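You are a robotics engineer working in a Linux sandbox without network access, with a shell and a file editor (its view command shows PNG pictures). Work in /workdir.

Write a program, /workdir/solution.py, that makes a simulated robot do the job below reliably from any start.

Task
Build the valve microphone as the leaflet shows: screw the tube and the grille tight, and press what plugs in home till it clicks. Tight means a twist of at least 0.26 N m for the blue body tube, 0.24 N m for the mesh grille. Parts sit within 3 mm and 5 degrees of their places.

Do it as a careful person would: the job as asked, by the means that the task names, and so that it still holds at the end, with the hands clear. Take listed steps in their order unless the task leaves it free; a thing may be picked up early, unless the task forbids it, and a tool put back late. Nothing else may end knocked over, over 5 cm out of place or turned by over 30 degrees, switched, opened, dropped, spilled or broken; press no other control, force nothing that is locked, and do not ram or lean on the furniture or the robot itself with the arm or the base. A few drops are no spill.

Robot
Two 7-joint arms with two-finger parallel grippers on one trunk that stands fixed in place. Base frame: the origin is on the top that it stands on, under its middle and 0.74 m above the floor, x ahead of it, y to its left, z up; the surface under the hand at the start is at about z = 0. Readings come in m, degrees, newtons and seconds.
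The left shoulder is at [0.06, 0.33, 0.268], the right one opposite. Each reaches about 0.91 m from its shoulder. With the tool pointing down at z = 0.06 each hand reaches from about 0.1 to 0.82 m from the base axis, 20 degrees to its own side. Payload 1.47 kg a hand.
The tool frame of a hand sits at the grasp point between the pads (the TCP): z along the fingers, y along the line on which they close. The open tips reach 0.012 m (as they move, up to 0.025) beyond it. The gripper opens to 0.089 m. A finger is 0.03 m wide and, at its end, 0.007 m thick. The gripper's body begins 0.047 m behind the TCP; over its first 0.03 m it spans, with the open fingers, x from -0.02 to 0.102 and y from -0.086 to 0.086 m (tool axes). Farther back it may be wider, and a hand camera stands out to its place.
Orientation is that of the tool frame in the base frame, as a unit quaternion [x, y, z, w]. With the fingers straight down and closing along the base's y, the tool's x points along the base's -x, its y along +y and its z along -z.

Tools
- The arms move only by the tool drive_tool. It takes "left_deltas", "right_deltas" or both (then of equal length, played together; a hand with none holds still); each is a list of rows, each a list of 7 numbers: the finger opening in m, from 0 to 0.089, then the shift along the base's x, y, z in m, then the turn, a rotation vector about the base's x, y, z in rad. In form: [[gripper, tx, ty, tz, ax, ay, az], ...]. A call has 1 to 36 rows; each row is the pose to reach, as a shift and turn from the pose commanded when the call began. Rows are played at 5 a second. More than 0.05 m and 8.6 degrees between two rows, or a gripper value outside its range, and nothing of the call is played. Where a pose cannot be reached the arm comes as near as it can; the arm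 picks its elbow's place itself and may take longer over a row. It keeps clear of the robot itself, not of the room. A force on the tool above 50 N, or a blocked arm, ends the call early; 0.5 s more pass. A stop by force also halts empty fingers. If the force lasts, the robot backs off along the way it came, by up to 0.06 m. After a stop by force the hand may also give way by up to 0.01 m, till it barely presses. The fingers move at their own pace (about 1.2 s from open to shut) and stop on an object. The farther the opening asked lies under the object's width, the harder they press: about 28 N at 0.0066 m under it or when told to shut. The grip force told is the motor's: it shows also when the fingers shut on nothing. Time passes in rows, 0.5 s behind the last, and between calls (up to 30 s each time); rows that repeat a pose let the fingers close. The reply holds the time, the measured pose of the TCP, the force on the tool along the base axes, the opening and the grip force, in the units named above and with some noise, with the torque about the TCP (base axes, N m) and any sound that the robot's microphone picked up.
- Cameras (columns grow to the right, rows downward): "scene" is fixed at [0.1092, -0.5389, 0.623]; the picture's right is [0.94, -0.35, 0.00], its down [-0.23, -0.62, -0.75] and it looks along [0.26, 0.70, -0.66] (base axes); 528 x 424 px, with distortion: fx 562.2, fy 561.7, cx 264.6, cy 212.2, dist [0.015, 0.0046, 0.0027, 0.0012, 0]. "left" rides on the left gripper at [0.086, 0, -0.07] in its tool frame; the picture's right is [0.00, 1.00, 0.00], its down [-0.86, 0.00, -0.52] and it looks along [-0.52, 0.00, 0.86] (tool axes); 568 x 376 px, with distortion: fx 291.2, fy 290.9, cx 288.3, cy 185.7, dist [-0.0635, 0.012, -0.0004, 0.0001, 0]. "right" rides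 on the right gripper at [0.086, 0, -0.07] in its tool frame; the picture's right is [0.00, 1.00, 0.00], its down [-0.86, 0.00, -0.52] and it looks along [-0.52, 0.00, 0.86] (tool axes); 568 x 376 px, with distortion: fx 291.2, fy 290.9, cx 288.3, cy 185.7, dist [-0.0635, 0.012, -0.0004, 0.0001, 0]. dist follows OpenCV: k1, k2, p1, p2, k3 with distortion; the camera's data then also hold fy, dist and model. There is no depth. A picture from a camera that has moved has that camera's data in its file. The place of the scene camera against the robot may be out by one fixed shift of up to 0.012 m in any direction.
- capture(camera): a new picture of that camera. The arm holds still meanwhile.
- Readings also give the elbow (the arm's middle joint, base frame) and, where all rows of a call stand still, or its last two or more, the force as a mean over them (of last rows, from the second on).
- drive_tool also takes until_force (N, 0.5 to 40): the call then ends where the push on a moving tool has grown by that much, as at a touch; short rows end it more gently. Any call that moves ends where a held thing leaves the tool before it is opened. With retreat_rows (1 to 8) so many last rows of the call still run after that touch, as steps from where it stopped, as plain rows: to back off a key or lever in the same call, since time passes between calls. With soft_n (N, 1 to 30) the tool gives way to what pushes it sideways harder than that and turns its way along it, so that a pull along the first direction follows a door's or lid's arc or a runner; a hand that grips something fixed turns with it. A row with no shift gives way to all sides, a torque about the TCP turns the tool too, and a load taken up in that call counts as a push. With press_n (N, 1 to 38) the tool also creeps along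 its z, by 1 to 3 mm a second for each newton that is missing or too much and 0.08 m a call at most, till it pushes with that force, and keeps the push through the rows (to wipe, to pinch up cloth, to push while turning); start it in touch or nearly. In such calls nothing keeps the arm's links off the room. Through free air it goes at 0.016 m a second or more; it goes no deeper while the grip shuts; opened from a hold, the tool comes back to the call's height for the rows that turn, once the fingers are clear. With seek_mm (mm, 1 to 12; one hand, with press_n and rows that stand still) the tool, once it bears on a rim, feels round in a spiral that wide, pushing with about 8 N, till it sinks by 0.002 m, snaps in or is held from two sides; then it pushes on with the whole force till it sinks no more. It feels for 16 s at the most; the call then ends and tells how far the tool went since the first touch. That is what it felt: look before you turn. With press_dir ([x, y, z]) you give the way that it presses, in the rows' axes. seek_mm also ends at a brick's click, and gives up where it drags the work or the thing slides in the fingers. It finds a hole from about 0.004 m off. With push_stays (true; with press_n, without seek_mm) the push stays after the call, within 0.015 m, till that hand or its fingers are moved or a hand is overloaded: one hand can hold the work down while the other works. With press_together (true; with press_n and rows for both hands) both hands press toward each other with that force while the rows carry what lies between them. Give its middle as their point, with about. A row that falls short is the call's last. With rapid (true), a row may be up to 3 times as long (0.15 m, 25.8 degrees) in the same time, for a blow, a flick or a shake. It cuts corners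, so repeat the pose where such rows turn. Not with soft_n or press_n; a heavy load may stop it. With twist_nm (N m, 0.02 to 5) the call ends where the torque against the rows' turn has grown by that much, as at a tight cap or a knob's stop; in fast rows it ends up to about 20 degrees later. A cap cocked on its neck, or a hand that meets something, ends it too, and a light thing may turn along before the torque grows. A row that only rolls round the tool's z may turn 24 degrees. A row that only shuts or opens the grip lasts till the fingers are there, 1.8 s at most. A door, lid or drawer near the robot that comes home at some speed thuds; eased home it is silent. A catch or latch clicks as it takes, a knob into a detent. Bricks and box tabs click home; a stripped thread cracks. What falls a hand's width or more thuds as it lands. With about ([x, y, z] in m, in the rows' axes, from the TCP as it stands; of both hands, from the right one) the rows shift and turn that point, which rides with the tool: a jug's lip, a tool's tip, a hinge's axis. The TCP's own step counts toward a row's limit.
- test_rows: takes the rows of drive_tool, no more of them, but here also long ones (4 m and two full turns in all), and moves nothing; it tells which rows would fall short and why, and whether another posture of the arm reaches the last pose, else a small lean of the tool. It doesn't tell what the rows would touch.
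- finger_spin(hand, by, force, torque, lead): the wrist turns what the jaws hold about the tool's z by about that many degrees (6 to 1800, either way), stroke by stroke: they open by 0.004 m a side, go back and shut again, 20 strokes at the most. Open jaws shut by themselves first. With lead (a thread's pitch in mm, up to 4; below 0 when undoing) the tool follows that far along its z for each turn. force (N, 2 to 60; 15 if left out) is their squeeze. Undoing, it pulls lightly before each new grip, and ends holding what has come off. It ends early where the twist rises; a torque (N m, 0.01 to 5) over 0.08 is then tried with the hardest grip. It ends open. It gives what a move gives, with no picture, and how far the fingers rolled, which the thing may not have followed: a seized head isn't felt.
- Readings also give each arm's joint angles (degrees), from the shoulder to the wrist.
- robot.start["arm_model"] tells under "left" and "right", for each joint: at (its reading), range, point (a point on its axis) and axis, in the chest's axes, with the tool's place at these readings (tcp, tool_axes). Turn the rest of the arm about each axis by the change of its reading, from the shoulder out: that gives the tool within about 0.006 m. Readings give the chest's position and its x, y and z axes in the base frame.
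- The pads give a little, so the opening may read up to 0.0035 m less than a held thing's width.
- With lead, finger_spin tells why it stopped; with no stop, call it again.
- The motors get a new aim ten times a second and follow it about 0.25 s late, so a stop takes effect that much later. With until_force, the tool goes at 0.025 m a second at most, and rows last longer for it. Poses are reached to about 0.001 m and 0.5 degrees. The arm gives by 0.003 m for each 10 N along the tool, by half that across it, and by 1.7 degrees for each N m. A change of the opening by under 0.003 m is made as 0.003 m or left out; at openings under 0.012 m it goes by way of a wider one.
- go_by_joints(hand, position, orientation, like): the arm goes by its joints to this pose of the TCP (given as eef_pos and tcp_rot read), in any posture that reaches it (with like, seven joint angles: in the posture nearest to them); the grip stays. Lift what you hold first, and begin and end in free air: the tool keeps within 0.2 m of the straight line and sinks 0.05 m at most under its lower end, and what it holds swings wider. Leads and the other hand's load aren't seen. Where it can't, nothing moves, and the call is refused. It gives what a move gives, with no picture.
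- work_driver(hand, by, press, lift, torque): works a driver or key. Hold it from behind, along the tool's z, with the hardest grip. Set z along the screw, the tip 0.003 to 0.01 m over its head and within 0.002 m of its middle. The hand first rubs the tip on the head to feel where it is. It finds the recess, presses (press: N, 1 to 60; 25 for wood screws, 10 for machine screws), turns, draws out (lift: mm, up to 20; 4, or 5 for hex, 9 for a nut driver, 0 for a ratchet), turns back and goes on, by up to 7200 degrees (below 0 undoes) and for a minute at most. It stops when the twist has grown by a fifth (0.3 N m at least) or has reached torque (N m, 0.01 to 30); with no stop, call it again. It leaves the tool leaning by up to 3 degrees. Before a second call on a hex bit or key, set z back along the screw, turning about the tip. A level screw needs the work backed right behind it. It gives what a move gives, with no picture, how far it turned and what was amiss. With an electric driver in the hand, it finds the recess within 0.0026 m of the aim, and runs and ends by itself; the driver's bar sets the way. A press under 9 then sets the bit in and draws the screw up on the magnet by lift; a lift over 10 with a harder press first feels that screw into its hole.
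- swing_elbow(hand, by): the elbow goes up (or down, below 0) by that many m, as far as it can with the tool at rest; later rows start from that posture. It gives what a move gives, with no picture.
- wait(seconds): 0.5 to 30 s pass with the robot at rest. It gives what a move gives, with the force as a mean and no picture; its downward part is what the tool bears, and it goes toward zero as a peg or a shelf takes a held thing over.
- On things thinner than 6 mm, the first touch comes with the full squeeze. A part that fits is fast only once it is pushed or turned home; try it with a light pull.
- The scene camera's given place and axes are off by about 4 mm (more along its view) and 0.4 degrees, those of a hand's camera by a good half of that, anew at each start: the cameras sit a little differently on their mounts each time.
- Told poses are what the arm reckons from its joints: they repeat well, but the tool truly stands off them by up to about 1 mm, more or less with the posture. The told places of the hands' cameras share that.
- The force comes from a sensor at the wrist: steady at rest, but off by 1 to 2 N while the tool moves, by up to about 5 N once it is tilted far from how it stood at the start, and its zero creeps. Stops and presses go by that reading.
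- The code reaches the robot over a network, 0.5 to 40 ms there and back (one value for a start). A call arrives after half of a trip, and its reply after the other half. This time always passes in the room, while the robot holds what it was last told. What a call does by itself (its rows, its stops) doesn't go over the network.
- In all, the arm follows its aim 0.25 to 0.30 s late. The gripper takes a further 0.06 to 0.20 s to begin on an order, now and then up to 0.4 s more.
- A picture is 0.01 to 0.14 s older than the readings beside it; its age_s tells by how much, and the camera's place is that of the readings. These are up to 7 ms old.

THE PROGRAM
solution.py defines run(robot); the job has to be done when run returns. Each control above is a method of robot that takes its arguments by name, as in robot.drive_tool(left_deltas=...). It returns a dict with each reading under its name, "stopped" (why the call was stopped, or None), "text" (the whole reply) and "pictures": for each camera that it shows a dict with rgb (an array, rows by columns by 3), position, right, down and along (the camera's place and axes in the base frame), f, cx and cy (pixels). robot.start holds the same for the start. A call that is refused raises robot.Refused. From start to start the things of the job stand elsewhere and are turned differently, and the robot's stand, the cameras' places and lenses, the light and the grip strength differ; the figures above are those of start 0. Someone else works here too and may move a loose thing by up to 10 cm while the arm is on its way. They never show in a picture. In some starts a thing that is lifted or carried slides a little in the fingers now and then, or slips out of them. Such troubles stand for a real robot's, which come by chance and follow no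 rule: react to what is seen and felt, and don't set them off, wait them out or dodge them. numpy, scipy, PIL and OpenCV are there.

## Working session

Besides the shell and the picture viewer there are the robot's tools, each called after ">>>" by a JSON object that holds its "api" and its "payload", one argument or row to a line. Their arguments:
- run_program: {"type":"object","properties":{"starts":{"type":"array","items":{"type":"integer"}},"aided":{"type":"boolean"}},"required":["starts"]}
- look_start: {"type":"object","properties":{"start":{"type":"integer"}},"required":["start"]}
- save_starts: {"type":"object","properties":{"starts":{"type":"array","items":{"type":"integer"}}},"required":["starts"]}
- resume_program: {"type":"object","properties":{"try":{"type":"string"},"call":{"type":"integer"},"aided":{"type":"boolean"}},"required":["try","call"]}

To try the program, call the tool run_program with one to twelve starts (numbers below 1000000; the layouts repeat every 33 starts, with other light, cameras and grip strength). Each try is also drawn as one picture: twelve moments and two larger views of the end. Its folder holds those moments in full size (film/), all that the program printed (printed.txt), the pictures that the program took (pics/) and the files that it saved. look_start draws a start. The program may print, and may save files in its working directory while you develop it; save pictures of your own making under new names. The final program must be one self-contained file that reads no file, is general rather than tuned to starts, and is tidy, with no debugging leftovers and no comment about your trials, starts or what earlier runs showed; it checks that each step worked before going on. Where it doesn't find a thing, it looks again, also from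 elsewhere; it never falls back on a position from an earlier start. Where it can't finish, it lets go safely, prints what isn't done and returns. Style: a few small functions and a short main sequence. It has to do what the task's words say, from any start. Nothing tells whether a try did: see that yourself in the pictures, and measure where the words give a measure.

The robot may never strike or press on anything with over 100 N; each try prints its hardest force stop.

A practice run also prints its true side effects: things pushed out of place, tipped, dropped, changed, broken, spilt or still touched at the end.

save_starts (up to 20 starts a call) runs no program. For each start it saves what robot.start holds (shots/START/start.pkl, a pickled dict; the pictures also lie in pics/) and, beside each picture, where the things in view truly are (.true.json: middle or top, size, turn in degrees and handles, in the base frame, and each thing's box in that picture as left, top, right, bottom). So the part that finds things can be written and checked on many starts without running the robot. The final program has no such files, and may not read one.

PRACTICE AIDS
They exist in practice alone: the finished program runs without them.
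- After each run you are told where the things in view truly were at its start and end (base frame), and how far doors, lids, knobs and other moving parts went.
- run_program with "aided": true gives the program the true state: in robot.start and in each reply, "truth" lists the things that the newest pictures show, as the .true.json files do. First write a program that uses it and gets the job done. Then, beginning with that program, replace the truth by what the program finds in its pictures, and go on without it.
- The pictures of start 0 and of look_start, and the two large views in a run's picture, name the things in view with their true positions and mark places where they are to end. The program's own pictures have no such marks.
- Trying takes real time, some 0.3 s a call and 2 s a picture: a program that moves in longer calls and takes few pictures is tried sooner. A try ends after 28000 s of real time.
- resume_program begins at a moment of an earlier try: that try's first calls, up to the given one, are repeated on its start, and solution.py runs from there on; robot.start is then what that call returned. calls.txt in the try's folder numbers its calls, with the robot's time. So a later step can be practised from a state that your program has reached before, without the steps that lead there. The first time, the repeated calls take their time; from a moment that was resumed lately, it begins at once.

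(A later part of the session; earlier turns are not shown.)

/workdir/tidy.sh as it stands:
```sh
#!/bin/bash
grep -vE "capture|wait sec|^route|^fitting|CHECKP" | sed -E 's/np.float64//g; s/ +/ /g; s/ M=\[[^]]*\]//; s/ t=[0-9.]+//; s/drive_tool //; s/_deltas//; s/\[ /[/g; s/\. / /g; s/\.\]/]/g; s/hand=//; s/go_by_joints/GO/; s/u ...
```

```bash
cd /workdir && cat src/55_grips.py && sed -n 1,60p src/20_parts.py
```

```text
# ---------------------------------------------------------------- grips

DOWN = turn("y", 180)
ROUND = tuple(range(0, 360, 15))
THREADED = ("tube", "grille")
SLIM = ("circuit board", "post", "pop screen")  # these could pass between the points that stand for the gripper
Grasp = namedtuple("Grasp", "pose width opening cost kind")

# How a part is held for fitting: width, rolls round its axis, and heights on it of the finger tips, best first.
TOP_GRIPS = {
    "base": [(53, ROUND, (48, 52))],
    "transformer": [(13.9, ROUND, (17, 18.5, 20, 21.5))],
    "capacitor": [(10.5, ROUND, (32.5, 34))],
    "valve": [(16, ROUND, (30, 33, 36))],
    "circuit board": [(11.6, (90, 270), (73, 76))],
    "rubber ring": [(22, ROUND, (0.5, 2))],
    "tube": [(51.8, ROUND, (52, 58, 64))],
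    "brass ring": [(56.4, ROUND, (0.5, 2, 3.5))],
    "capsule": [(32, (0, 180), (17, 20, 22))],
    "grille": [(53, ROUND, (22, 28, 34))],
    "post": [(13.9, (0, 180), (102, 110)), (7.8, (90, 270), (102, 110))],
    "pop screen": [(7, (90, 270), (82, 88))],
}
# How a lying part is taken across: width, rolls, heights on it up to which the fingers reach, and how far they pass its axis.
SIDE_GRIPS = {
    "transformer": [(13.9, ROUND, (15.5, 14, 17), (6, 4.5, 3))],
    "capacitor": [(10.5, ROUND, (27, 22, 17), (4.5, 3.5, 2.5))],
    "valve": [(16, ROUND, (27, 22, 32), (7, 5, 3.5))],
    "tube": [(51.8, ROUND, (46, 38, 54, 30), (14, 9, 5))],
    "grille": [(54, ROUND, (18, 24, 12), (14, 9, 5))],
}
# How a flat part is taken by the corners of slanted fingers, which serves both where it lies and for fitting it:
# width, rolls, the height on it at which it is best held, and the height that the fingers stay above as far aside as given last.
FLAT_GRIPS = {
    "circuit board": [(22, (0, 180), 84, 79, 2.5)],
    "capsule": [(32, (0, 180), 25, 4, 30)],
    "post": [(13.9, (0, 180), 110, 85, 30), (7.8, (90, 270), 110, 85, 30)],
    "pop screen": [(81, (0, 180), 64.5, 40, 30)],
}
# How a part that lies hemmed in is taken across some axis, only to carry it out into the open: width, the height on the part and
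# the slants of that axis, rolls, where on it the fingers begin, how far they lean, and how far they pass it.
LEANS, ENDWISE = (0, 15, 30, 45), (90, 270)
LOOSE_GRIPS = {
    "transformer": [(13.9, 0, (0,), ROUND, (12, 20), (0, 20), (6, 4.5)), (28.5, 14.2, ENDWISE, (0,), (-7, -15), LEANS, (6, 4))],
    "capacitor": [(10.5, 0, (0,), ROUND, (24, 34), (0, 20), (4, 3)), (42.6, 21.3, ENDWISE, (0,), (-6, -15), LEANS, (4, 2.5))],
    "valve": [(16, 0, (0,), ROUND, (28, 37), (0, 20), (7, 5)), (54, 27, ENDWISE, (0,), (-7, -15), LEANS, (6.5, 4))],
    "circuit board": [(4.8, 0, (0,), ROUND, (90,), (0,), (4, 2.8)), (30, 0, (0,), (0, 180), (15, 25, 35, 45), (0,), (2.2,))],
    "capsule": [(32, 25, (-38, -19, 19, 38, 142, 161, 199, 218), (0, 180), (-6, -15), LEANS, (5, 3)),
                (41, 20.5, ENDWISE, (0, 180), (-6, -15), LEANS, (5, 3))],
}
WALL_WIDTHS = {"rubber ring": 8, "brass ring": 10}  # a ring that is hemmed in is taken by its wall, which flat pads find so thick


def grasp(width, gap, cost, roll, pitch, height, across=0.0, depth=0.0):
    """A grasp in a part's frame: the point of its axis at this height lies so far across the pads and behind their tips."""
    at_pads = shift(across * MM, 0, finger_tip(width * MM) - depth * MM)
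    return Grasp(turn("z", roll) @ shift(z=height * MM) @ turn("y", pitch) @ DOWN @ inv(at_pads),
                 width * MM, (width + 2 * gap) * MM, cost, (width, pitch))


@cache
def top_grasps(name):
    """Grasps for fitting a part, the upright ones cheapest."""
    pitches, gaps = {0: 0, -14: 1.5, 14: 1.5, -28: 4, 28: 4}, (6, 3.5)
    if name in THREADED:
        pitches = {0: 0}
    elif name == "rubber ring":  # it would squash between the fingers, so they spread inside it
        pitches, gaps = {0: 0}, (-5,)
    return [grasp(width, gap, 0.4 * k + 0.3 * j + 0.1 * (gaps[0] - gap) + cost, roll, pitch, tip, -15 * np.sign(pitch) * ("ring" in name))
            for k, (width, rolls, tips) in enumerate(TOP_GRIPS[name])
            for (j, tip), roll, (pitch, cost), gap in product(enumerate(tips), rolls, pitches.items(), gaps)
            ] + [g for grip in FLAT_GRIPS.get(name, ()) for g in slanted_grasps(*grip)]


def slanted_grasps(width, rolls, middle, lowest, aside):
    options = []
    for pitch, side, roll, past, gap in product(range(30, 136, 15), (-1, 1), rolls, (5, 4, 3), (6, 3.5, 2.5)):
        cosine, sine = np.cos(np.radians(pitch)), np.sin(np.radians(pitch))
        cost = 2 + abs(pitch - 50) / 30 + 0.8 * (5 - past) + 0.1 * (6 - gap) ** 2
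        if pitch <= 90:
            corner, along = max(middle, lowest + sine * min((past + aside) / cosine, 30)), min(past / cosine, 15)
            options.append(grasp(width, gap, cost, roll, side * pitch, corner - along * sine, side * (15 - along), past - along * cosine))
        else:
            options.append(grasp(width, gap, cost, roll, side * pitch, middle + past * cosine / sine, -side * 15, past / sine))
    return options


@cache
def side_grasps(name):
    options = []
    for width, rolls, edges, depths in SIDE_GRIPS[name]:
        for (j, edge), (k, depth), roll, side, lean, gap in product(enumerate(edges), enumerate(depths), rolls, (-1, 1),
                                                                    (0, -12, 12, -24, 24), (6, 3.5, 2.2)):
            slant = np.tan(np.radians(lean))
            edge -= max(slant * depth, -slant * (width / 2 + 6))
            cost = 0.25 * j + 2 * (1 - depth / depths[0]) + abs(lean) / 12 + 0.15 * (6 - gap) + 1.5 * (gap < 3)
            if (side, lean) != (1, -24):  # there the camera would be in the other hand's way
                options.append(grasp(width, gap, cost, roll, side * (90 + lean), edge, 15 * side, depth))
    return options


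@cache
def loose_grasps(name):
    options = []
    for roll, tip, gap in product(ROUND * (name in WALL_WIDTHS), (0.5, 2.5), (6, 3.5)):
        g = grasp(WALL_WIDTHS[name], gap + 5 - WALL_WIDTHS[name] / 2, 6 + tip / 2 - 0.15 * gap, 0, 0, tip)
        options.append(g._replace(pose=turn("z", roll) @ shift(y=0.0228) @ g.pose, kind="loose"))
    for k, (width, height, slants, rolls, edges, leans, depths) in enumerate(LOOSE_GRIPS.get(name, ())):
        for slant, roll, side, edge, lean, depth, gap in product(slants, rolls, (-1, 1), edges, leans, depths, (6, 3.5)):
            cost, along = 5 + k + lean / 20 + 0.6 * (depths[0] - depth) + 0.15 * (6 - gap), depth / np.cos(np.radians(lean))
            g = grasp(width, gap, cost, roll, side * (90 + lean), edge - along * np.sin(np.radians(lean)), -15 * side, along)
            if edge > -15 or not lean:
                options.append(g._replace(pose=shift(z=height * MM) @ turn("x", slant) @ g.pose, kind="loose"))
    return options


@cache
def foot_grasps(name):
    """Grasps for a part that stands on its head."""
    width = SIDE_GRIPS[name][0][0]
    return [grasp(width, 6, abs(pitch) / 25, roll, 180 + pitch, 17) for roll, pitch in product(ROUND, (0, -15, 15))]


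@cache
def cloud(opening):
    """Points on the gripper, opened by so many mm, and the room that each should have."""
    shapes = gripper(min(opening * MM, OPEN))
    fineness = [(0.004, 0.003)] * 2 + [(0.008, 0.003)] * 2 + [(0.014, 0.008)] * 2 + [(0.021, 0.012)] * 6
    patches = [skin(shape, spacing) for shape, (spacing, _) in zip(shapes, fineness)]
    return np.concatenate(patches), np.repeat([margin for _, margin in fineness], [len(p) for p in patches])


@cache
def studs(name):
    return sparse(surface(name)[0], 0.005)


def crowding(room, margin):
    """A cost for each row of clearances: nothing where all have their margin, 10 at a touch."""
    return 10 * np.square(np.maximum(1 - room / margin, 0)).reshape(len(room), -1).max(1)


def cheapest(cost, further):
    """The index with the least cost + further(indices), and that sum. The second part is only worked out where it may matter."""
    best, least = None, NEVER
    order = np.argsort(cost)
    for chunk in np.array_split(order, len(order) // 80 + 1):
        if not len(chunk) or cost[chunk[0]] >= least:
            break
        total = cost[chunk] + further(chunk)
        if total.min() < least:
            best, least = chunk[total.argmin()], total.min()
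    return best, least
# ---------------------------------------------------------------- the things

FACING = turn("y", 90)

SHAPES = {
    "base": [rod("slate", 150, 0, 11.8), rod("steel", 40, 12, 20, top=24, rims=()), rod("black", 20, 20, 32, rims=()),
             rod("steel", 30, 32, 46, top=50, rims=()), rod("steel", 53, 46, 62, rims=(1,)),
             rod("steel", 44.7, 62, 77.6, rims=(-1,)), rod("red", 11.2, 77.6, 84, 6.3, at=(-9.85, 9.1)),
             rod("black", 13.4, 77.6, 84, 8.7, at=(-11.3, -7.6)), rod("white", 15.5, 77.6, 84, 10.3, at=(12.65, 0)),
             bar("brass", 7.4, 35.8, 77.6, 84, (2.4, 30.6)), bar("steel", 15, 20.9, 11.8, 35.3, (8.2, 14.1), at=(56.6, 0))],
    "beige board": [bar("beige", 210, 210, 0, 9), bar("wood", 16, 40, 9, 21, at=(50, -60))]
    + [rod("wood", bore + 11, 9, 15, bore, at=(-60, y)) for bore, y in ((10.4, 60), (6.4, -7), (8.4, -67))],
    "purple board": [bar("wood", 210, 250, 0, 8.5), bar("purple", 198, 238, 8, 9, rims=(1,)),
                     bar("wood", 14.6, 20.8, 9, 33, (8.4, 14.4), at=(60, 8)), rod("wood", 4.8, 9, 16, at=(-60, -5))],
    "tube": [rod("blue", 51.8, 0, 80, 45.4), rod("steel", 46.4, 80, 96, 38.8)],
    "pop screen": [bar("black", 14.6, 20.6, 0, 24, (8.4, 14.4)), rod("black", 81, -3.5, 3.5, axes=shift(z=0.0645) @ FACING)],
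    "post": [bar("mirror", 7.8, 13.9, 0, 125)],
    "grille": [rod("steel", 54.2, 0, 13.5, 46.9), rod("void", 46.9, 13, 13.5, rims=()), rod("mesh", 53, 13.5, 46, rims=()), rod("mesh", 53, 46, 55, top=50, rims=()),
               rod("mesh", 50, 55, 62, top=38.6, rims=()), rod("mesh", 38.6, 62, 66, top=14, rims=())],
    "circuit board": [bar("green", 1.6, 30, 0, 76), bar("white", 11.6, 22, 74.6, 88.6), rod("gold", 4.8, 88.6, 96)],
    "rubber ring": [rod("rubber", 55, 0, 6.5, 46)],
    "brass ring": [rod("brass", 56.4, 0, 6.4, 47.2)],
    "capsule": [rod("black", 11.8, 0, 10), rod("ivory", 32, -6, 6, axes=shift(z=0.025) @ FACING),
                rod("foil", 24.7, -6.1, 6.1, axes=shift(z=0.025) @ FACING)],
    "capacitor": [rod("gold", 6, 0, 6.6), rod("red", 10.5, 6.6, 42.6)],
    "transformer": [rod("gold", 8, 0, 6.5), rod("copper", 13.9, 6.5, 28.5)],
    "valve": [rod("gold", 10, 0, 6.5), rod("white", 16, 6.5, 15.5), rod("core", 10, 15.5, 42, rims=()),
              rod("steel", 13.4, 42, 47, rims=()), rod("steel", 13.4, 47, 52, top=6, rims=()),
              rod("glass", 16, 15.5, 47, rims=()), rod("glass", 16, 47, 54, top=7, rims=())],
}

DISCS = ("capsule", "pop screen")
HOLDERS = {"valve": ("beige board", -60, 60), "capacitor": ("beige board", -60, -7), "transformer": ("beige board", -60, -67),
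           "circuit board": ("beige board", 50, -60), "capsule": ("purple board", -60, -5), "post": ("purple board", 60, 8),
           "pop screen": ("purple board", 60, -75)}


def finger_tip(opening):
    """How far beyond the TCP the finger tips stand; they swing on links of 55 mm."""
    return np.sqrt(0.055 ** 2 - (opening / 2 - 0.009) ** 2) - 0.030


def fingers(opening, rounding=1.7):
    """The two finger tips, as short as their rounded corners make them look, then the thicker parts behind them."""
    w, tip = opening / 2 / MM, finger_tip(opening) / MM
    slabs = ((29.4, 0.1, 7.6, 40, rounding), (33, 3, 13, 40, 14), (34, 3, 37, 70, 36))
    return [bar("black", wide, outer - inner, tip - back, tip - front, at=(0, side * (w + (inner + outer) / 2)), rims=(1,))
            for wide, inner, outer, back, front in slabs for side in (-1, 1)]


def gripper(opening):
    w, tip = opening / 2 / MM, finger_tip(opening) / MM
    return fingers(opening, 0) + [bar("black", 40, 2 * w + 96, tip - 85, tip - 72), bar("black", 42, 104, -70, -47),
                               bar("black", 76, 104, -150, -70), bar("black", 26, 36, -120, -80, at=(-46, 0)),
                               bar("black", 26, 44, -96, -66, at=(91, 0)), bar("black", 60, 30, -128, -88, at=(62, 0))]


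CAMERA = frame([0.0857, 0, -0.0711], [-0.517, 0, 0.856], [0, 1, 0])
```

```bash
cd /workdir && awk '/did not click home/{f=1} f' runs/038_start19/log.txt | grep -v "^ *#" | grep -v "^fitting\|^route\|MOVED (yel\|^vantage\|found .*board\|found base\|found pop" | ./tidy.sh 170 | head -80; grep -n "left the tool\|thud" runs/038_start19/log.txt | cut -c1-250
```

```text
TROUBLE the post did not click home
seat post [100 100]
put down post 14.36 [0.3 0.01 0.13] 0.07
MOVED metal post [300 17 71] -> [316 76 12] by #1232
choices post ('left', (7.38), 2.17, (7.8, -45), 8) ('right', (7.84), 2.83, (7.8, 75), 8)
looked for post 0.61 c=[315.6 75.2 11.4] tilt=82.9 TRUE [316 76 12] tilt=97 yaw=161.0
choices post ('left', (16.97), 2.33, (13.9, 60), 14) ('right', (18.37), 2.83, (13.9, -75), 14)
seen post 0.75 0.38 2 c=[369.6 -48 71.7] tilt=0.2 c=[317.2 76.1 11.4] tilt=82.9 TRUE [316 76 12] tilt=97 yaw=161.0
choices post ('left', (9.34), 2.17, (7.8, -45), 8)
seen post 0.30 0.36 3 c=[369.4 -48 71.8] tilt=0.2 c=[369.2 -50.1 71.5] tilt=0.2 TRUE [316 76 12] tilt=97 yaw=161.0
TROUBLE the fingers did not close on the post as they should
found post 0.76 c=[316.9 74 12.5] tilt=98.2 TRUE [316 76 12] tilt=97 yaw=161.0
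choices post ('left', (19.95), 5.13, (13.9, -120), 14) ('right', (23.37), 5.13, (13.9, 120), 14)
looked for post 0.63 c=[316.6 75.9 11.7] tilt=97.5 TRUE [316 76 12] tilt=97 yaw=161.0
choices post ('left', (19.15), 4.33, (13.9, -120), 14) ('right', (22.61), 4.33, (13.9, 120), 14)
seen post 0.79 0.77 2 c=[316.5 75.6 11.9] tilt=97.6 c=[316.7 75.4 11.8] tilt=97.5 TRUE [316 76 12] tilt=97 yaw=161.0
choices post ('left', (19.31), 4.33, (13.9, -120), 14)
seen post 0.76 0.80 3 c=[316.5 75.7 11.9] tilt=97.5 c=[316.7 75.8 11.7] tilt=97.3 TRUE [316 76 12] tilt=97 yaw=161.0
in hand post 0.69 c=[312.7 64.4 39.8] tilt=97.8 c=[312.6 64.3 39.3] tilt=97.4 0.28 TRUE [313 64 40] tilt=98 yaw=160.0
seat post [100 100]
put down post 14.51 [0.35 0.02 0.04] 0.07
MOVED metal post [300 1 22] -> [299 1 13] by #1327
choices post ('left', (17.3), 2.33, (13.9, -60), 14) ('right', (17.19), 2.33, (13.9, 60), 14)
looked for post 0.46 c=[371.1 -47.3 71.2] tilt=0.1 TRUE [299 1 13] tilt=90 yaw=115.0
choices post ('left', (9.13), 1.5, (13.9, 14), 14) ('right', (9.03), 2.17, (7.8, 45), 8)
seen post 0.23 0.34 2 c=[371 -47.5 71.4] tilt=0.0 c=[369.7 -49.1 71.8] tilt=0.0 TRUE [299 1 13] tilt=90 yaw=115.0
choices post ('right', (9.03), 2.17, (7.8, 45), 8)
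seen post 0.25 0.30 3 c=[370 -48.8 72.1] tilt=0.2 c=[369.6 -49 71.8] tilt=0.3 TRUE [299 1 13] tilt=90 yaw=115.0
TROUBLE the fingers did not close on the post as they should
found post 0.70 c=[298.5 1.9 14.2] tilt=90.8 TRUE [299 1 13] tilt=90 yaw=115.0
choices post ('left', (19.31), 3.93, (13.9, 60), 14) ('right', (19.23), 3.93, (13.9, 60), 14)
looked for post 0.38 c=[371.1 -47.6 71.5] tilt=0.4 TRUE [299 1 13] tilt=90 yaw=115.0
choices post ('left', (9.3), 1.5, (13.9, 14), 14) ('right', (9.03), 2.17, (7.8, -45), 8)
seen post 0.52 0.42 2 c=[371.4 -47.5 71.1] tilt=0.6 c=[369.9 -46.8 71.1] tilt=0.5 TRUE [299 1 13] tilt=90 yaw=115.0
choices post ('right', (9.04), 2.17, (7.8, -45), 8)
seen post 0.49 0.46 3 c=[371 -47.8 71 ] tilt=0.3 c=[370.7 -47.1 71.3] tilt=0.5 TRUE [299 1 13] tilt=90 yaw=115.0
TROUBLE the fingers did not close on the post as they should
found post 0.33 c=[368 -48.1 71.6] tilt=0.7 TRUE [299 1 13] tilt=90 yaw=115.0
choices post ('left', (9.43), 1.5, (13.9, 14), 14) ('right', (9.39), 2.17, (7.8, 45), 8)
looked for post 0.83 c=[301.2 1.1 13.1] tilt=90.1 TRUE [299 1 13] tilt=90 yaw=115.0
choices post ('left', (19.81), 3.93, (13.9, 60), 14) ('right', (19.73), 3.93, (13.9, 60), 14)
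seen post 0.79 0.83 2 c=[302 1.4 13.5] tilt=89.7 c=[302 1 13.1] tilt=89.8 TRUE [299 1 13] tilt=90 yaw=115.0
choices post ('right', (18.96), 3.93, (13.9, 60), 14)
seen post 0.80 0.84 3 c=[301.6 1.1 13.5] tilt=89.5 c=[301.2 0.5 13.2] tilt=89.5 TRUE [299 1 13] tilt=90 yaw=115.0
in hand post 0.49 c=[314.8 5.3 39.9] tilt=89.2 c=[315.6 5.1 40.1] tilt=89.5 0.24 TRUE [313 5 40] tilt=90 yaw=115.0
seat post [100 100]
put down post 14.69 [0.31 0.04 0.04] 0.07
choices post ('left', (18.19), 2.97, (13.9, 45), 14) ('right', (18.11), 2.97, (13.9, 45), 14)
looked for post 0.82 c=[259.5 19.7 13.5] tilt=89.8 TRUE [258 19 13] tilt=90 yaw=115.0
choices post ('left', (20.13), 3.77, (13.9, 45), 14) ('right', (20.06), 3.77, (13.9, 45), 14)
seen post 0.79 0.77 2 c=[259.4 19.7 13.1] tilt=89.7 c=[261 19.6 13.1] tilt=89.8 TRUE [258 19 13] tilt=90 yaw=115.0
choices post ('right', (20.85), 4.39, (13.9, 45), 14)
seen post 0.71 0.74 3 c=[259.3 19.6 12.8] tilt=89.6 c=[259.4 19.2 12.9] tilt=89.9 TRUE [258 19 13] tilt=90 yaw=115.0
TROUBLE the post slipped from the fingers
found post 0.73 c=[271 24.4 14.5] tilt=89.1 TRUE [272 25 13] tilt=90 yaw=115.0
choices post ('left', (20.16), 4.43, (13.9, -75), 14) ('right', (19.77), 4.43, (13.9, -75), 14)
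looked for post 0.71 c=[271.9 23.6 12.9] tilt=89.7 TRUE [272 25 13] tilt=90 yaw=115.0
choices post ('left', (20.18), 5.43, (13.9, -105), 14) ('right', (20.18), 5.43, (13.9, 105), 14)
seen post 0.79 0.77 2 c=[270.8 23.6 12.4] tilt=90.8 c=[270.7 23.7 13.1] tilt=90.0 TRUE [272 25 13] tilt=90 yaw=115.0
choices post ('left', (22.81), 6.43, (13.9, -135), 14)
seen post 0.66 0.77 3 c=[270.5 23.7 13 ] tilt=90.0 c=[268 22.6 13.2] tilt=90.0 TRUE [272 25 13] tilt=90 yaw=115.0
in hand post 0.68 c=[289.7 31.8 34.5] tilt=89.1 c=[290.1 32.2 33.8] tilt=89.4 0.27 TRUE [291 33 34] tilt=90 yaw=115.0
seat post [100 100]
put down post 15.16 [0.39 0.1 0.04] 0.07
choices post ('left', (17.31), 2.17, (13.9, -45), 14) ('right', (19.53), 4.33, (13.9, -120), 14)
looked for post 0.76 c=[401 142.1 4.1] tilt=89.5 TRUE [401 142 4] tilt=90 yaw=159.0
choices post ('left', (18.04), 3.13, (13.9, -60), 14) ('right', (20.17), 5.13, (13.9, -120), 14)
seen post 0.88 0.80 2 c=[401 142.2 3.9] tilt=89.8 c=[400.1 140.6 3.8] tilt=90.0 TRUE [401 142 4] tilt=90 yaw=159.0
choices post ('left', (18.73), 2.97, (13.9, -45), 14)
seen post 0.85 0.82 3 c=[400.5 141 4 ] tilt=89.9 c=[400.4 141.1 3.8] tilt=90.0 TRUE [401 142 4] tilt=90 yaw=159.0
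in hand post 0.75 c=[391.6 120.5 27.3] tilt=89.8 c=[391.5 120.9 27.9] tilt=89.9 0.44 TRUE [392 122 28] tilt=90 yaw=159.0
seat post [100 100]
put down post 14.68 [0.4 0.09 0.04] 0.08
choices post ('left', (19.04), 3.77, (13.9, -45), 14) ('right', (21.42), 5.93, (13.9, -120), 14)
looked for post 0.83 c=[420.5 140.7 4.2] tilt=90.1 TRUE [421 142 4] tilt=90 yaw=160.0
choices post ('left', (19.41), 3.77, (13.9, -45), 14) ('right', (21.93), 3.77, (13.9, -45), 14)
seen post 0.84 0.84 2 c=[420.5 140.5 4.2] tilt=90.1 c=[420.1 140.3 4.3] tilt=89.7 TRUE [421 142 4] tilt=90 yaw=160.0
choices post ('left', (19.98), 3.77, (13.9, -45), 14)
seen post 0.87 0.86 3 c=[420.6 140.7 4 ] tilt=90.1 c=[420.6 140.7 4.2] tilt=89.8 TRUE [421 142 4] tilt=90 yaw=160.0
in hand post 0.73 c=[411 120.8 26.2] tilt=89.6 c=[411.1 121 27.8] tilt=90.1 0.46 TRUE [411 122 26] tilt=90 yaw=160.0
2045:  #1513 t=2503.7 drive_tool right_deltas=8x[ 2.9  19.97  6.84 21.32  0.    0.    0.  ] until_force=15 -> p=[329.9  47.   58.8] F=[0.9 0.5 0. ] M=[-0.1   0.18  0.03] w=2.0 g=0.0 stopped in row 8 (right hand): the held thing left the tool; the com
```

```bash
cd /workdir && cat src/40_finding.py
```

```text
# ---------------------------------------------------------------- finding things

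RANDOM = np.random.default_rng(0)
SURE, STILL = 0.33, 0.2  # the least merit of a thing that counts as found, and as still being where it was
TABLE = np.array([[0.10, -0.66], [0.56, 0.72]])
BOARDS = ("beige board", "purple board")
FLAT = BOARDS + ("base",)


@cache
def surface(name, glass=True):
    """Points on a thing's outside, and for each the number of the shape that it lies on."""
    shapes = [s for s in SHAPES[name] if glass or s.paint != "glass"]
    patches = [skin(s, max(0.0015, s.half.max() / 12)) for s in shapes]
    points, owner = np.concatenate(patches), np.repeat(np.arange(len(shapes)), [len(p) for p in patches])
    outside = Solid(shapes).distance(points) > -0.00005
    return points[outside], owner[outside]


@cache
def resting(name, way):
    """The pose of a thing that stands (way 0), lies (1) or stands on its head (2) with its middle over the origin."""
    T = turn("y", 90 * way)
    points = apply(T, surface(name)[0])
    return shift(*-(points.min(0) + points.max(0))[:2] / 2, -points[:, 2].min()) @ T


@cache
def probes(name, way):
    """Pairs of a point that shows on a resting thing and a point in the air beside it, and the shapes that they belong to."""
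    T, (points, owner) = resting(name, way), surface(name, glass=False)
    points, shapes = apply(T, points), placed(SHAPES[name][:owner.max() + 1], T)
    seen = ~Solid(shapes).hides(points, RANDOM.normal([0, 0, 0.4], 0.12, points.shape))
    area = np.array([max(0.0015, s.half.max() / 12) ** 2 for s in shapes]) * np.bincount(owner, seen)
    weight = seen * np.sqrt(area)[owner] / np.bincount(owner, seen).clip(1)[owner]
    on = RANDOM.choice(len(points), 90, p=weight / weight.sum())
    on[:8] = RANDOM.choice(np.flatnonzero(seen & (owner == area.argmax())), 8)
    painted = np.flatnonzero(np.array([s.paint != "wood" for s in shapes])[owner])
    around = RANDOM.uniform(points.min(0) - 0.01, points.max(0) + 0.01, (20000, 3))
    gap, nearest = KDTree(points[painted, :2]).query(around[:, :2])
    around[:, 2] = np.minimum(points[painted[nearest], 2], points[seen, 2].mean())
    beside = np.flatnonzero((np.abs(gap - 0.0065) < 0.003) & (Solid(shapes).distance(around) > 0.001))[:90]
    return apply(inv(T), np.stack([points[on], around[beside]], axis=1)), np.c_[owner[on], owner[painted[nearest[beside]]]]


def colour_match(name, way, poses, views, count=None):
    """For each pose, from -1 to 1: how much more the thing's paints show on it than beside it."""
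    points, owner = (x[:count] for x in probes(name, way))
    points = apply(poses.astype(np.float32), np.float32(points).reshape(-1, 3))
    total, seen, least = np.zeros((3,) + points.shape[:2], np.float32)
    for view in views:
        row, column = view.indices(points)
        like = np.array([view.likeness(s.paint) for s in SHAPES[name]])[owner.ravel(), row, column]
        shown = ~view.blind[row, column]
        total, seen, least = total + like * shown, seen + shown, np.maximum(least, (1 - like) * shown)
    on, beside = (total - 0.5 * seen) / np.maximum(seen, 1), least - 0.5 * (seen > 0)
    return on[:, ::2].mean(1) + beside[:, 1::2].mean(1) * (count is None or count > 2)


def guesses(name, way, views, area):
    """The few poses in this area at which a resting thing best suits the colours, found by a narrowing random search."""
    loose = name not in FLAT
    size = np.ptp(surface(name)[0], axis=0).max()
    spread = np.array([0.002 + size / 20, 0.002 + size / 20, 0.003 * loose, 0.3, 0.12 * loose, 0.12 * loose])

    def poses(x):
        T = np.tile(EYE, (len(x), 1, 1))
        T[:, :3, :3], T[:, :3, 3] = Rotation.from_euler("ZYX", x[:, 3:]).as_matrix(), x[:, :3]
        return T @ resting(name, way)

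    def best(x, keep, count=None):
        merit = colour_match(name, way, poses(x), views, count) - ((x[:, 2] - 0.005 * loose) / 0.045) ** 2 - 0.3 * (x[:, 4:] ** 2).sum(1)
        return x[np.argsort(-merit)[:keep]]

    def thinned(x, apart, keep):
        close = norm(x[:, None, :2] - x[:, :2], axis=2) < apart
        return x[np.tril(close, -1).sum(1) < keep]

    count = int(np.ptp(area, axis=0).prod() * (3e5 if loose else 3e4)) + 2000
    x = RANDOM.uniform(np.r_[area[0], 0, 0, 0, 0], np.r_[area[1], 0.009 * loose, 2 * np.pi, 0, 0], (count, 6))
    x = best(best(best(x, count // 6, 2), count // 60 + 200, 10), 300)
    for width in (1.2, 1, 1, 0.7, 0.5, 0.4, 0.25):
        x = thinned(x, 0.03, 8)[:40]
        young = np.repeat(x, 16, axis=0)
        young += width * spread * RANDOM.normal(size=young.shape)
        young[::4, 3] += RANDOM.integers(1, 4, len(young) // 4) * np.pi / 2 * (width > 0.4)
        x = best(np.r_[x, young], 300)
    return poses(thinned(x, 0.03, 1)[:3])


def board_guess(name, views):
    """The pose, roughly square to the robot, at which a board's top has most of its colour on it and least around it."""
    top, cell = next(s for s in SHAPES[name] if s.paint != "wood"), 0.004
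    cells = np.moveaxis(np.mgrid[0:0.7:cell, -0.8:0.8:cell, 0.009:1], 0, -1)[:, :, 0]
    total, seen = np.zeros((2,) + cells.shape[:2])
    for view in views:
        at = view.indices(cells)
        total, seen = total + view.likeness(top.paint)[at] * ~view.blind[at], seen + ~view.blind[at]
    window = np.moveaxis(np.mgrid[-48:49, -48:49, 0:1], 0, -1)[:, :, 0] * cell
    yaws = range(-40, 41, 2)
    beyond = np.array([(np.abs(apply(turn("z", -yaw), window)) - top.half).max(2) for yaw in yaws])
    covers = np.array([cv2.filter2D(total / seen.clip(1), -1, kernel) for kernel in 2.0 * (beyond < 0) - (beyond < 0.025)])
    k, i, j = np.unravel_index(covers.argmax(), covers.shape)
    return shift(*cells[i, j, :2]) @ turn("z", yaws[k])


def ways(name):
    return (0,) if name in FLAT or "ring" in name else (0, 1, 2) if name in ("tube", "grille") else (0, 1)


def way_of(T):
    return int(np.round(np.arccos(np.clip(T[2, 2], -1, 1)) / (np.pi / 2)))


def has_moved(name, old, new):
    """Whether a thing's middle, or a point 3 cm along its axis, is more than a few mm from where it was."""
    ends = middle_of(SHAPES[name]) + np.c_[[0, 0.03 * ("ring" not in name)]] * UP
    return norm(apply(new, ends) - apply(old, ends), axis=1).max() > 0.007


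def shapes_of(poses, but=()):
    return [s for name, T in poses.items() if name not in but for s in placed(SHAPES[name], T)]


def holder(name, known):
    """The pose of a part that stands in its holder, if it has one on a known board."""
    board, x, y = HOLDERS.get(name, (None, 0, 0))
    return known[board] @ shift(x * MM, y * MM, 0.009) if board in known else None


def settle(name, T, views, known):
    """Fits a thing that rests near T, among the known ones, to the views. Gives its pose and a merit from 0 to 1."""
    views = [v for v in views if v.shows(v.project(apply(T, middle_of(SHAPES[name])[None])), -20)[0]]
    others, stand = shapes_of(known, [name]), holder(name, known)
    if not views:
        return T, 0.0
    if name in FLAT:
        T, found = fit(SHAPES[name], T, views, (4, 4, 0.3, 0, 0, 6), tall(others))
    elif stand is not None and way_of(T) == 0 and norm((T - stand)[:3, 3]) < 0.007:
        stand, _ = fit(SHAPES[name] + placed(board_of(name, known), inv(stand)), stand, views, (1.5, 1.5, 0.5, 0, 0, 0.5), tall(others), (5, 3))
        T, found = fit(SHAPES[name], stand, views, (0.5, 0.5, 0.3, 0.7, 0.7, 3), tall(others) + board_of(name, known), (3, 2))
        return T, 1.3 * merit_of(name, T, views, found)
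    else:
        T, found = fit(SHAPES[name], T, views, (3, 3, 3, 6, 6, 6), tall(others), ties=support(name, T, others))
    return T, merit_of(name, T, views, found) * (0.8 if stand is not None and way_of(T) == 0 else 1)


def board_of(name, known):
    return placed(SHAPES[HOLDERS[name][0]], known[HOLDERS[name][0]])


def merit_of(name, T, views, found):
    """Joins the share of a thing's edges found with how well its colours match."""
    return np.sqrt(found * max(0.3 * found + 0.7 * colour_match(name, way_of(T), T[None], views)[0], 0))


def support(name, T, others):
    """A function of a thing's pose that is zero where the thing touches something on every side of its middle."""
    points = surface(name)[0]
    offsets = (points - middle_of(SHAPES[name])) @ T[:3, :3].T
    level = frame([0, 0, 0], UP, T[:3, 2] + 0.1 * T[:3, 0])[:3, :2]
    sides = np.r_[level.T, -level.T] @ offsets.T > -0.002
    sunk = [s._replace(pose=shift(z=-0.02) @ s.pose, half=s.half + 0.02 * UP) for s in others if s.half[0] > 0.07]
    solid = Solid(list(others) + sunk + [bar("wood", 4000, 4000, -50, 0)])

    def gaps(pose):
        return np.where(sides, solid.distance(apply(pose, points)), 1).min(1) / 0.0006

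    return gaps


def tall(shapes):
    return [s for s in shapes if s.pose[2, 3] + s.half.max() * (s.half[2] > 0.006) > 0.025]


def either_way(name, T, views, known):
    """Like settle, for a thing that may also be there end for end, the capsule with its stem any way, and the post on its edge."""
    T, merit = settle(name, T, views, known)
    middle = shift(*middle_of(SHAPES[name]))
    flips, rolls = range(0, 360, 45 if name == "capsule" else 180), (0, 90) if name == "post" else (0,)
    turns = [turn("x", flip) @ turn("z", roll) for flip, roll in product(flips, rolls)][1:] if 2 - way_of(T) in ways(name) else ()
    others = [settle(name, T @ middle @ turned @ inv(middle), views, known) for turned in turns]
    return max([(T, merit)] + [other for other in others if other[1] > merit + 0.02], key=lambda result: result[1])


def search(name, views, known, area=TABLE, hints=(), suspicion=lambda T: 0):
    """The pose and merit of a thing that rests in its holder, in this area, where it was or at one of the hints."""
    if name in BOARDS:
        return settle(name, board_guess(name, views), views, known)
    views = [view.without(tall(shapes_of(known, [name]))) for view in views]
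    results = [settle(name, T, views, known) for T in [holder(name, known)] if T is not None]
    if not results or results[0][1] < SURE:
        options = [(colour_match(name, way, T[None], views)[0] - suspicion(T), T) for way in ways(name) for T in guesses(name, way, views, area)]
        options.sort(key=lambda option: -option[0])
        poses = [T for match, T in options[:4] if match > options[0][0] - 0.25]
        if name in known:  # it may lie as it did, or just have been pushed along
            push = (apply(poses[0], middle_of(SHAPES[name])[None]) - apply(known[name], middle_of(SHAPES[name])[None]))[0, :2]
            poses += [known[name]] + [shift(*push) @ known[name]] * int(norm(push) > 0.01)
        results += [either_way(name, T, views, known) for T in poses + list(hints)]
    return max(results, key=lambda result: result[1] - suspicion(result[0]))


def turn_base(T, views, built):
    """The pose of the base, which stands near T and bears these shapes, from all the ways that it may be turned."""
    views = [v for v in views if v.shows(v.project(T[None, :3, 3] + 0.05 * UP), 20)[0]]
    if not views:
        return T
    plain = [s for s in built if s.round and norm(s.pose[:2, 3]) < 0.005]
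    marks = [s for s in built if not s.round or norm(s.pose[:2, 3]) >= 0.005]
    T, _ = fit(plain, T, views, (4, 4, 0.3, 0, 0, 0))

    def merit(pose):
        contrast = np.concatenate([Sight(v, marks, inv(v.pose) @ pose, v.fingers + placed(plain, T), 2).contrast.max(1) for v in views])
        return (contrast ** 2 / (contrast ** 2 + 0.04)).sum() / (len(contrast) + 5)

    return fit(built, max((T @ turn("z", yaw) for yaw in range(0, 360, 4)), key=merit), views, (2, 2, 0.3, 0, 0, 3), reaches=(4, 2))[0]
```

```bash
cd /workdir && cat > t87.py <<'EOF'
import re,glob,numpy as np
n=0
for f in sorted(glob.glob('runs/03[3-8]*/log.txt')):
    for l in open(f):
        if l.startswith('in hand'):
            m=re.match(r'in hand ([a-z ]+) ([\d.]+) c=\[([^]]*)\] tilt=([\d.]+) c=\[([^]]*)\] tilt=([\d.]+) (\S+) TRUE \[([^]]*)\] tilt=(\d+)',l)
            if not m: continue
            n+=1
            e,nom,t=[np.array(m[k].split(),float) for k in (3,5,8)]
            te,tn,tt=float(m[4]),float(m[6]),float(m[9])
            if 'ring' in m[1] and 'rubber' in m[1]: continue
            d=lambda a,b:min(abs(a-b),abs(180-a-b))
            if np.linalg.norm(t-nom)>4.5 or d(tt,tn)>4 or np.linalg.norm(t-e)>4.5 or d(tt,te)>4:
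                print(f.split('/')[1],m[1],m[2],'true-nom',np.round(t-nom),round(tt-tn),' true-est',np.round(t-e),round(tt-te),'nomtilt',tn)
print(n)
EOF
python t87.py
```

```text
033_start1 valve 0.43 true-nom [-0.  2.  2.] 1  true-est [-1.  3.  3.] -2 nomtilt 0.2
033_start1 post 0.53 true-nom [-0.  3. -2.] 0  true-est [-1.  6. -3.] -1 nomtilt 0.5
033_start12 transformer 0.55 true-nom [-1. -0. -1.] -2  true-est [-4. -6. -0.] 2 nomtilt 43.8
033_start12 transformer 0.47 true-nom [0. 4. 3.] 3  true-est [1. 5. 5.] 3 nomtilt 0.0
033_start12 transformer 0.54 true-nom [1. 5. 6.] 2  true-est [0. 3. 4.] 2 nomtilt 0.5
033_start12 transformer 0.61 true-nom [-1. -5.  7.] 12  true-est [-1. -1. -0.] 1 nomtilt 0.4
033_start14 transformer 0.45 true-nom [-1. -0. -1.] 2  true-est [-1. -0.  0.] 7 nomtilt 43.7
033_start14 transformer 0.54 true-nom [ 1.  1. -0.] 7  true-est [ 1.  0. -0.] 0 nomtilt 0.4
033_start19 transformer 0.57 true-nom [-1. -1.  2.] 2  true-est [-3. -6.  1.] 4 nomtilt 45.0
033_start19 transformer 0.53 true-nom [1. 5. 4.] 2  true-est [-0.  1.  1.] 0 nomtilt 0.4
033_start19 capsule 0.51 true-nom [ 0.  1. -1.] 4  true-est [-0.  1. -1.] 5 nomtilt 0.7
033_start19 post 0.63 true-nom [ 0.  2. -0.] 2  true-est [0. 2. 8.] 2 nomtilt 0.4
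033_start19 post 0.47 true-nom [ 0.  2. 10.] 2  true-est [ 1.  2. 10.] 2 nomtilt 0.8
033_start21 transformer 0.55 true-nom [ 0.  1. -0.] -2  true-est [ 0.  1. -0.] -4 nomtilt 92.4
033_start21 circuit board 0.48 true-nom [ 0. -0.  2.] 1  true-est [0. 0. 4.] 0 nomtilt 0.4
033_start21 grille 0.53 true-nom [-2. -2. -3.] 8  true-est [ 1. -2.  2.] 19 nomtilt 52.1
033_start21 grille 0.52 true-nom [-1.  0.  9.] -179  true-est [-2.  0. 10.] -178 nomtilt 178.6
033_start21 grille 0.52 true-nom [  1. -10.   0.] -2  true-est [ 0. -9.  0.] -2 nomtilt 89.7
033_start21 grille 0.52 true-nom [  0. -10.   1.] -2  true-est [  0. -12.   1.] -8 nomtilt 90.5
033_start21 grille 0.44 true-nom [ -2.   1. -11.] 176  true-est [ -0.   0. -14.] 176 nomtilt 0.5
033_start21 grille 0.43 true-nom [ -0.  -1. -14.] 176  true-est [ -0.  -0. -15.] 175 nomtilt 0.4
033_start3 valve 0.42 true-nom [ 1. -4.  2.] 1  true-est [ 0. -4.  1.] 3 nomtilt 52.3
033_start3 valve 0.50 true-nom [-2. -2.  4.] 3  true-est [-0. -0. -0.] 0 nomtilt 0.3
033_start3 grille 0.57 true-nom [ 2. -1. -2.] 5  true-est [ 1. -0.  0.] 0 nomtilt 0.4
033_start9 transformer 0.67 true-nom [ 3. -0.  1.] -4  true-est [ 2. -1.  1.] -4 nomtilt 41.4
034_start0 transformer 0.70 true-nom [ 7. -2.  7.] -6  true-est [ 2. -1.  0.] 2 nomtilt 96.9
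034_start0 capacitor 0.34 true-nom [-0. -0.  4.] -12  true-est [-0. -0.  4.] -12 nomtilt 101.6
034_start0 capacitor 0.47 true-nom [3. 3. 2.] -12  true-est [3. 3. 2.] -8 nomtilt 44.9
034_start0 capacitor 0.54 true-nom [1. 3. 1.] -7  true-est [ 1.  2. -1.] 0 nomtilt 39.9
034_start0 valve 0.48 true-nom [-1.  2. 10.] -9  true-est [-0.  1.  0.] 0 nomtilt 11.1
034_start0 circuit board 0.63 true-nom [-1.  0.  4.] 6  true-est [-1.  1.  1.] 0 nomtilt 94.5
034_start18 transformer 0.61 true-nom [ 1.  0. -1.] -4  true-est [ 0.  0. -0.] -4 nomtilt 94.3
034_start19 transformer 0.30 true-nom [ 2. -6.  3.] 51  true-est [ 2. -5.  3.] 48 nomtilt 66.3
034_start19 transformer 0.39 true-nom [-1. -3.  5.] 105  true-est [-1. -3.  5.] 105 nomtilt 40.0
034_start19 transformer 0.51 true-nom [-1. -1.  4.] 107  true-est [-1. -2.  5.] 108 nomtilt 38.1
034_start19 transformer 0.47 true-nom [-0. -0.  5.] 178  true-est [-0.  0.  5.] 175 nomtilt 0.1
034_start19 transformer 0.47 true-nom [-1. -0.  6.] 174  true-est [-1. -1.  5.] 175 nomtilt 0.5
034_start19 transformer 0.45 true-nom [-1.  1. 13.] 179  true-est [-1. -0.  5.] 178 nomtilt 0.2
034_start19 transformer 0.41 true-nom [-0. -0.  6.] 178  true-est [-0.  0.  5.] 178 nomtilt 0.5
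034_start19 transformer 0.40 true-nom [-2. -1.  0.] 152  true-est [0. 1. 3.] 170 nomtilt 27.3
034_start19 transformer 0.39 true-nom [-0.  1.  3.] 171  true-est [-0.  1.  2.] 169 nomtilt 0.2
034_start19 transformer 0.39 true-nom [-1.  1.  2.] 168  true-est [-1.  1.  3.] 167 nomtilt 0.2
034_start19 transformer 0.38 true-nom [1. 2. 4.] 166  true-est [1. 1. 6.] 156 nomtilt 0.4
034_start19 transformer 0.48 true-nom [1. 1. 8.] 179  true-est [-0.  0.  7.] 178 nomtilt 0.2
034_start20 valve 0.19 true-nom [-1.  0. -0.] 1  true-est [ -6.   6. -14.] 1 nomtilt 42.9
034_start5 transformer 0.60 true-nom [ 0.  0. -1.] -5  true-est [ 0.  0. -1.] -6 nomtilt 95.1
034_start5 pop screen 0.44 true-nom [ 1.  0. -0.] 0  true-est [ 0.  0. -1.] -4 nomtilt 0.3
034_start5 pop screen 0.51 true-nom [-0. -1. -1.] 5  true-est [-0. -1. -2.] 0 nomtilt 0.1
035_start10 transformer 0.60 true-nom [ 1. -0. -0.] 2  true-est [1. 0. 0.] 4 nomtilt 87.9
035_start10 grille 0.25 true-nom [-1.  6. -9.] 85  true-est [-1.  6. -9.] 82 nomtilt 5.2
035_start10 grille 0.30 true-nom [ 1. -6. -8.] 93  true-est [ 1. -5. -7.] 92 nomtilt 0.3
035_start10 grille 0.32 true-nom [ 0.  6. -7.] 92  true-est [ 1.  2. -1.] 77 nomtilt 0.3
035_start10 grille 0.40 true-nom [ 2.  1. -1.] 77  true-est [ 4.  2. -2.] 74 nomtilt 0.3
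035_start13 capsule 0.45 true-nom [ 0.  1. -0.] 5  true-est [ 0.  2. -1.] 6 nomtilt 0.7
035_start14 transformer 0.48 true-nom [ 0. -1. -1.] -4  true-est [ 0. -1. -1.] -4 nomtilt 94.0
035_start14 grille 0.57 true-nom [-1. -0.  0.] -1  true-est [-2. -1. -2.] 5 nomtilt 90.8
035_start14 grille 0.51 true-nom [ 1. -2. -1.] 4  true-est [-0. -1. -1.] 1 nomtilt 0.6
035_start18 transformer 0.59 true-nom [ 1.  0. -0.] -4  true-est [ 0. -0. -1.] -4 nomtilt 94.1
035_start19 transformer 0.66 true-nom [1. 2. 1.] 2  true-est [2. 2. 2.] 4 nomtilt 52.2
035_start19 capsule 0.38 true-nom [ 6. -0.  0.] 8  true-est [ 2. -0. -1.] 8 nomtilt 0.7
035_start19 capsule 0.41 true-nom [ 1. -0. -2.] 7  true-est [ 1. -0. -1.] 8 nomtilt 0.6
035_start19 capsule 0.28 true-nom [2. 0. 3.] 6  true-est [-0.  0.  0.] 2 nomtilt 0.8
035_start19 capsule 0.39 true-nom [ 0.  0. -1.] 7  true-est [ 0. -0. -1.] 7 nomtilt 0.6
035_start19 capsule 0.52 true-nom [ 1. -0. -0.] 6  true-est [ 0. -0. -1.] 6 nomtilt 0.5
035_start19 capsule 0.51 true-nom [ 1. -0. -1.] 6  true-est [ 1. -1. -1.] 6 nomtilt 0.4
035_start19 post 0.52 true-nom [ 1.  4. -4.] 6  true-est [ 0.  4. -3.] 5 nomtilt 0.5
035_start19 post 0.43 true-nom [ 1.  5. -3.] 7  true-est [ 1.  6. -3.] 4 nomtilt 0.2
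035_start2 grille 0.46 true-nom [ 1. -0. -0.] 6  true-est [ 1. -1.  0.] 1 nomtilt 0.3
035_start7 post 0.34 true-nom [-1. -5.  4.] 13  true-est [-0. -5.  2.] 9 nomtilt 0.4
035_start7 post 0.35 true-nom [ 0. -5.  2.] 10  true-est [ 0. -5.  2.] 8 nomtilt 0.2
035_start7 post 0.33 true-nom [ -1. -10.   6.] 16  true-est [-1. -8.  5.] 13 nomtilt 0.2
035_start7 post 0.31 true-nom [-1. -8.  5.] 13  true-est [-1. -7.  4.] 11 nomtilt 0.3
035_start8 grille 0.57 true-nom [-2.  1. -1.] 4  true-est [-0.  0.  0.] 1 nomtilt 52.7
037_start15 transformer 0.56 true-nom [-0.  1. -1.] -5  true-est [-1.  1. -1.] -4 nomtilt 94.6
037_start15 tube 0.58 true-nom [  3.   2. -13.] 0  true-est [1. 0. 0.] 0 nomtilt 90.2
037_start16 transformer 0.61 true-nom [ 1. -1. -1.] 3  true-est [ 0. -0. -1.] 6 nomtilt 87.4
037_start16 transformer 0.71 true-nom [ 1. -0. -1.] 5  true-est [ 2. -1.  1.] 3 nomtilt 51.2
037_start17 valve 0.52 true-nom [  0.  -1. -12.] 16  true-est [-2. -0. -2.] 3 nomtilt 95.1
037_start17 capsule 0.43 true-nom [-1. -1. -1.] 4  true-est [-1. -1. -1.] 6 nomtilt 86.3
037_start17 capsule 0.42 true-nom [-1. -1. -1.] 6  true-est [ 0. -1. -1.] 1 nomtilt 0.2
037_start17 pop screen 0.46 true-nom [-0. -5. -0.] 6  true-est [-1. -0. -0.] 2 nomtilt 0.1
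037_start19 post 0.58 true-nom [1. 1. 2.] 0  true-est [ 1. -6.  3.] -7 nomtilt 0.2
037_start19 post 0.37 true-nom [0. 8. 4.] 7  true-est [ 1. 15.  4.] 0 nomtilt 0.4
037_start19 post 0.41 true-nom [ 1. 14.  5.] 14  true-est [ 0. 16.  4.] 13 nomtilt 0.3
037_start19 post 0.38 true-nom [ 2. 17.  4.] 17  true-est [ 3. 20.  4.] 15 nomtilt 0.2
037_start19 post 0.44 true-nom [ 4. 21.  6.] 20  true-est [ 3. 23.  6.] 17 nomtilt 0.3
037_start19 post 0.55 true-nom [2. 2. 0.] 0  true-est [0. 1. 6.] 5 nomtilt 89.8
037_start24 transformer 0.54 true-nom [-0.  1. -2.] -4  true-est [-0.  1. -1.] -5 nomtilt 94.2
037_start24 circuit board 0.51 true-nom [ 1. -3.  0.] 5  true-est [ 0. -1. -0.] 0 nomtilt 0.1
037_start24 capsule 0.42 true-nom [ 0. -1.  2.] 5  true-est [-0.  0. -0.] 2 nomtilt 0.2
037_start30 capsule 0.37 true-nom [ 1. -0. -0.] 1  true-est [ 2. -0.  0.] 6 nomtilt 89.3
037_start30 capsule 0.51 true-nom [-0.  0.  0.] 7  true-est [0. 0. 0.] 0 nomtilt 0.4
037_start32 valve 0.53 true-nom [ 1. -1. -0.] -1  true-est [ 0. -1.  1.] -6 nomtilt 91.4
037_start32 post 0.58 true-nom [-4.  0.  2.] 4  true-est [0. 1. 3.] 0 nomtilt 0.4
037_start9 transformer 0.59 true-nom [ 0.  0. -1.] 7  true-est [ 0. -1.  0.] 3 nomtilt 0.3
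038_start15 transformer 0.50 true-nom [-0.  0. -0.] 5  true-est [ 0.  0. -0.] 5 nomtilt 0.1
038_start19 transformer 0.62 true-nom [0. 0. 0.] 2  true-est [1. 1. 2.] 4 nomtilt 52.1
038_start19 transformer 0.49 true-nom [-0.  1.  2.] 0  true-est [-1. -1. -1.] -5 nomtilt 0.2
038_start19 valve 0.38 true-nom [-0.  1. -2.] 5  true-est [ 1. -0. -0.] 2 nomtilt 50.8
038_start19 capsule 0.14 true-nom [ 1.  2. -1.] 6  true-est [ 1.  2. -0.] 6 nomtilt 83.8
038_start19 capsule 0.36 true-nom [0. 1. 2.] 5  true-est [1. 0. 2.] 4 nomtilt 0.7
038_start19 post 0.57 true-nom [  0.   0. -10.] 0  true-est [  0. -17.  -1.] -16 nomtilt 0.2
038_start19 post 0.43 true-nom [ 3. 20.  4.] 18  true-est [ 3. 21.  4.] 17 nomtilt 0.1
038_start19 post 0.42 true-nom [ 2. 20.  4.] 18  true-est [ 3. 20.  3.] 18 nomtilt 0.5
038_start25 transformer 0.60 true-nom [ 0.  0. -1.] 4  true-est [ 1. -0. -0.] 6 nomtilt 86.4
038_start25 transformer 0.67 true-nom [ 0. -0.  0.] 5  true-est [ 1. -1.  2.] 4 nomtilt 51.6
038_start27 transformer 0.59 true-nom [-0. -0. -1.] 2  true-est [-0. -1. -0.] 4 nomtilt 87.7
038_start27 circuit board 0.32 true-nom [-1.  0. -4.] -3  true-est [2. 1. 6.] 4 nomtilt 91.9
038_start31 capsule 0.29 true-nom [5. 1. 1.] 8  true-est [6. 1. 4.] -9 nomtilt 0.4
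038_start31 capsule 0.31 true-nom [5. 2. 6.] 19  true-est [5. 2. 5.] 18 nomtilt 0.1
038_start31 capsule 0.16 true-nom [10.  3.  6.] 19  true-est [9. 3. 5.] 16 nomtilt 0.3
038_start31 capsule 0.22 true-nom [10.  4.  5.] 18  true-est [10.  4.  4.] 16 nomtilt 0.5
038_start31 pop screen 0.45 true-nom [-1.  1. -6.] 1  true-est [-1. -1. -5.] 0 nomtilt 0.3
038_start31 pop screen 0.49 true-nom [ 0. -1. -4.] 0  true-est [0. 0. 0.] 0 nomtilt 0.5
038_start33 capsule 0.44 true-nom [ 1. -0.  2.] 7  true-est [-0. -1.  0.] 1 nomtilt 0.2
038_start34 transformer 0.48 true-nom [-0.  0. -1.] -5  true-est [ 0.  0. -1.] -5 nomtilt 94.7
2261
```

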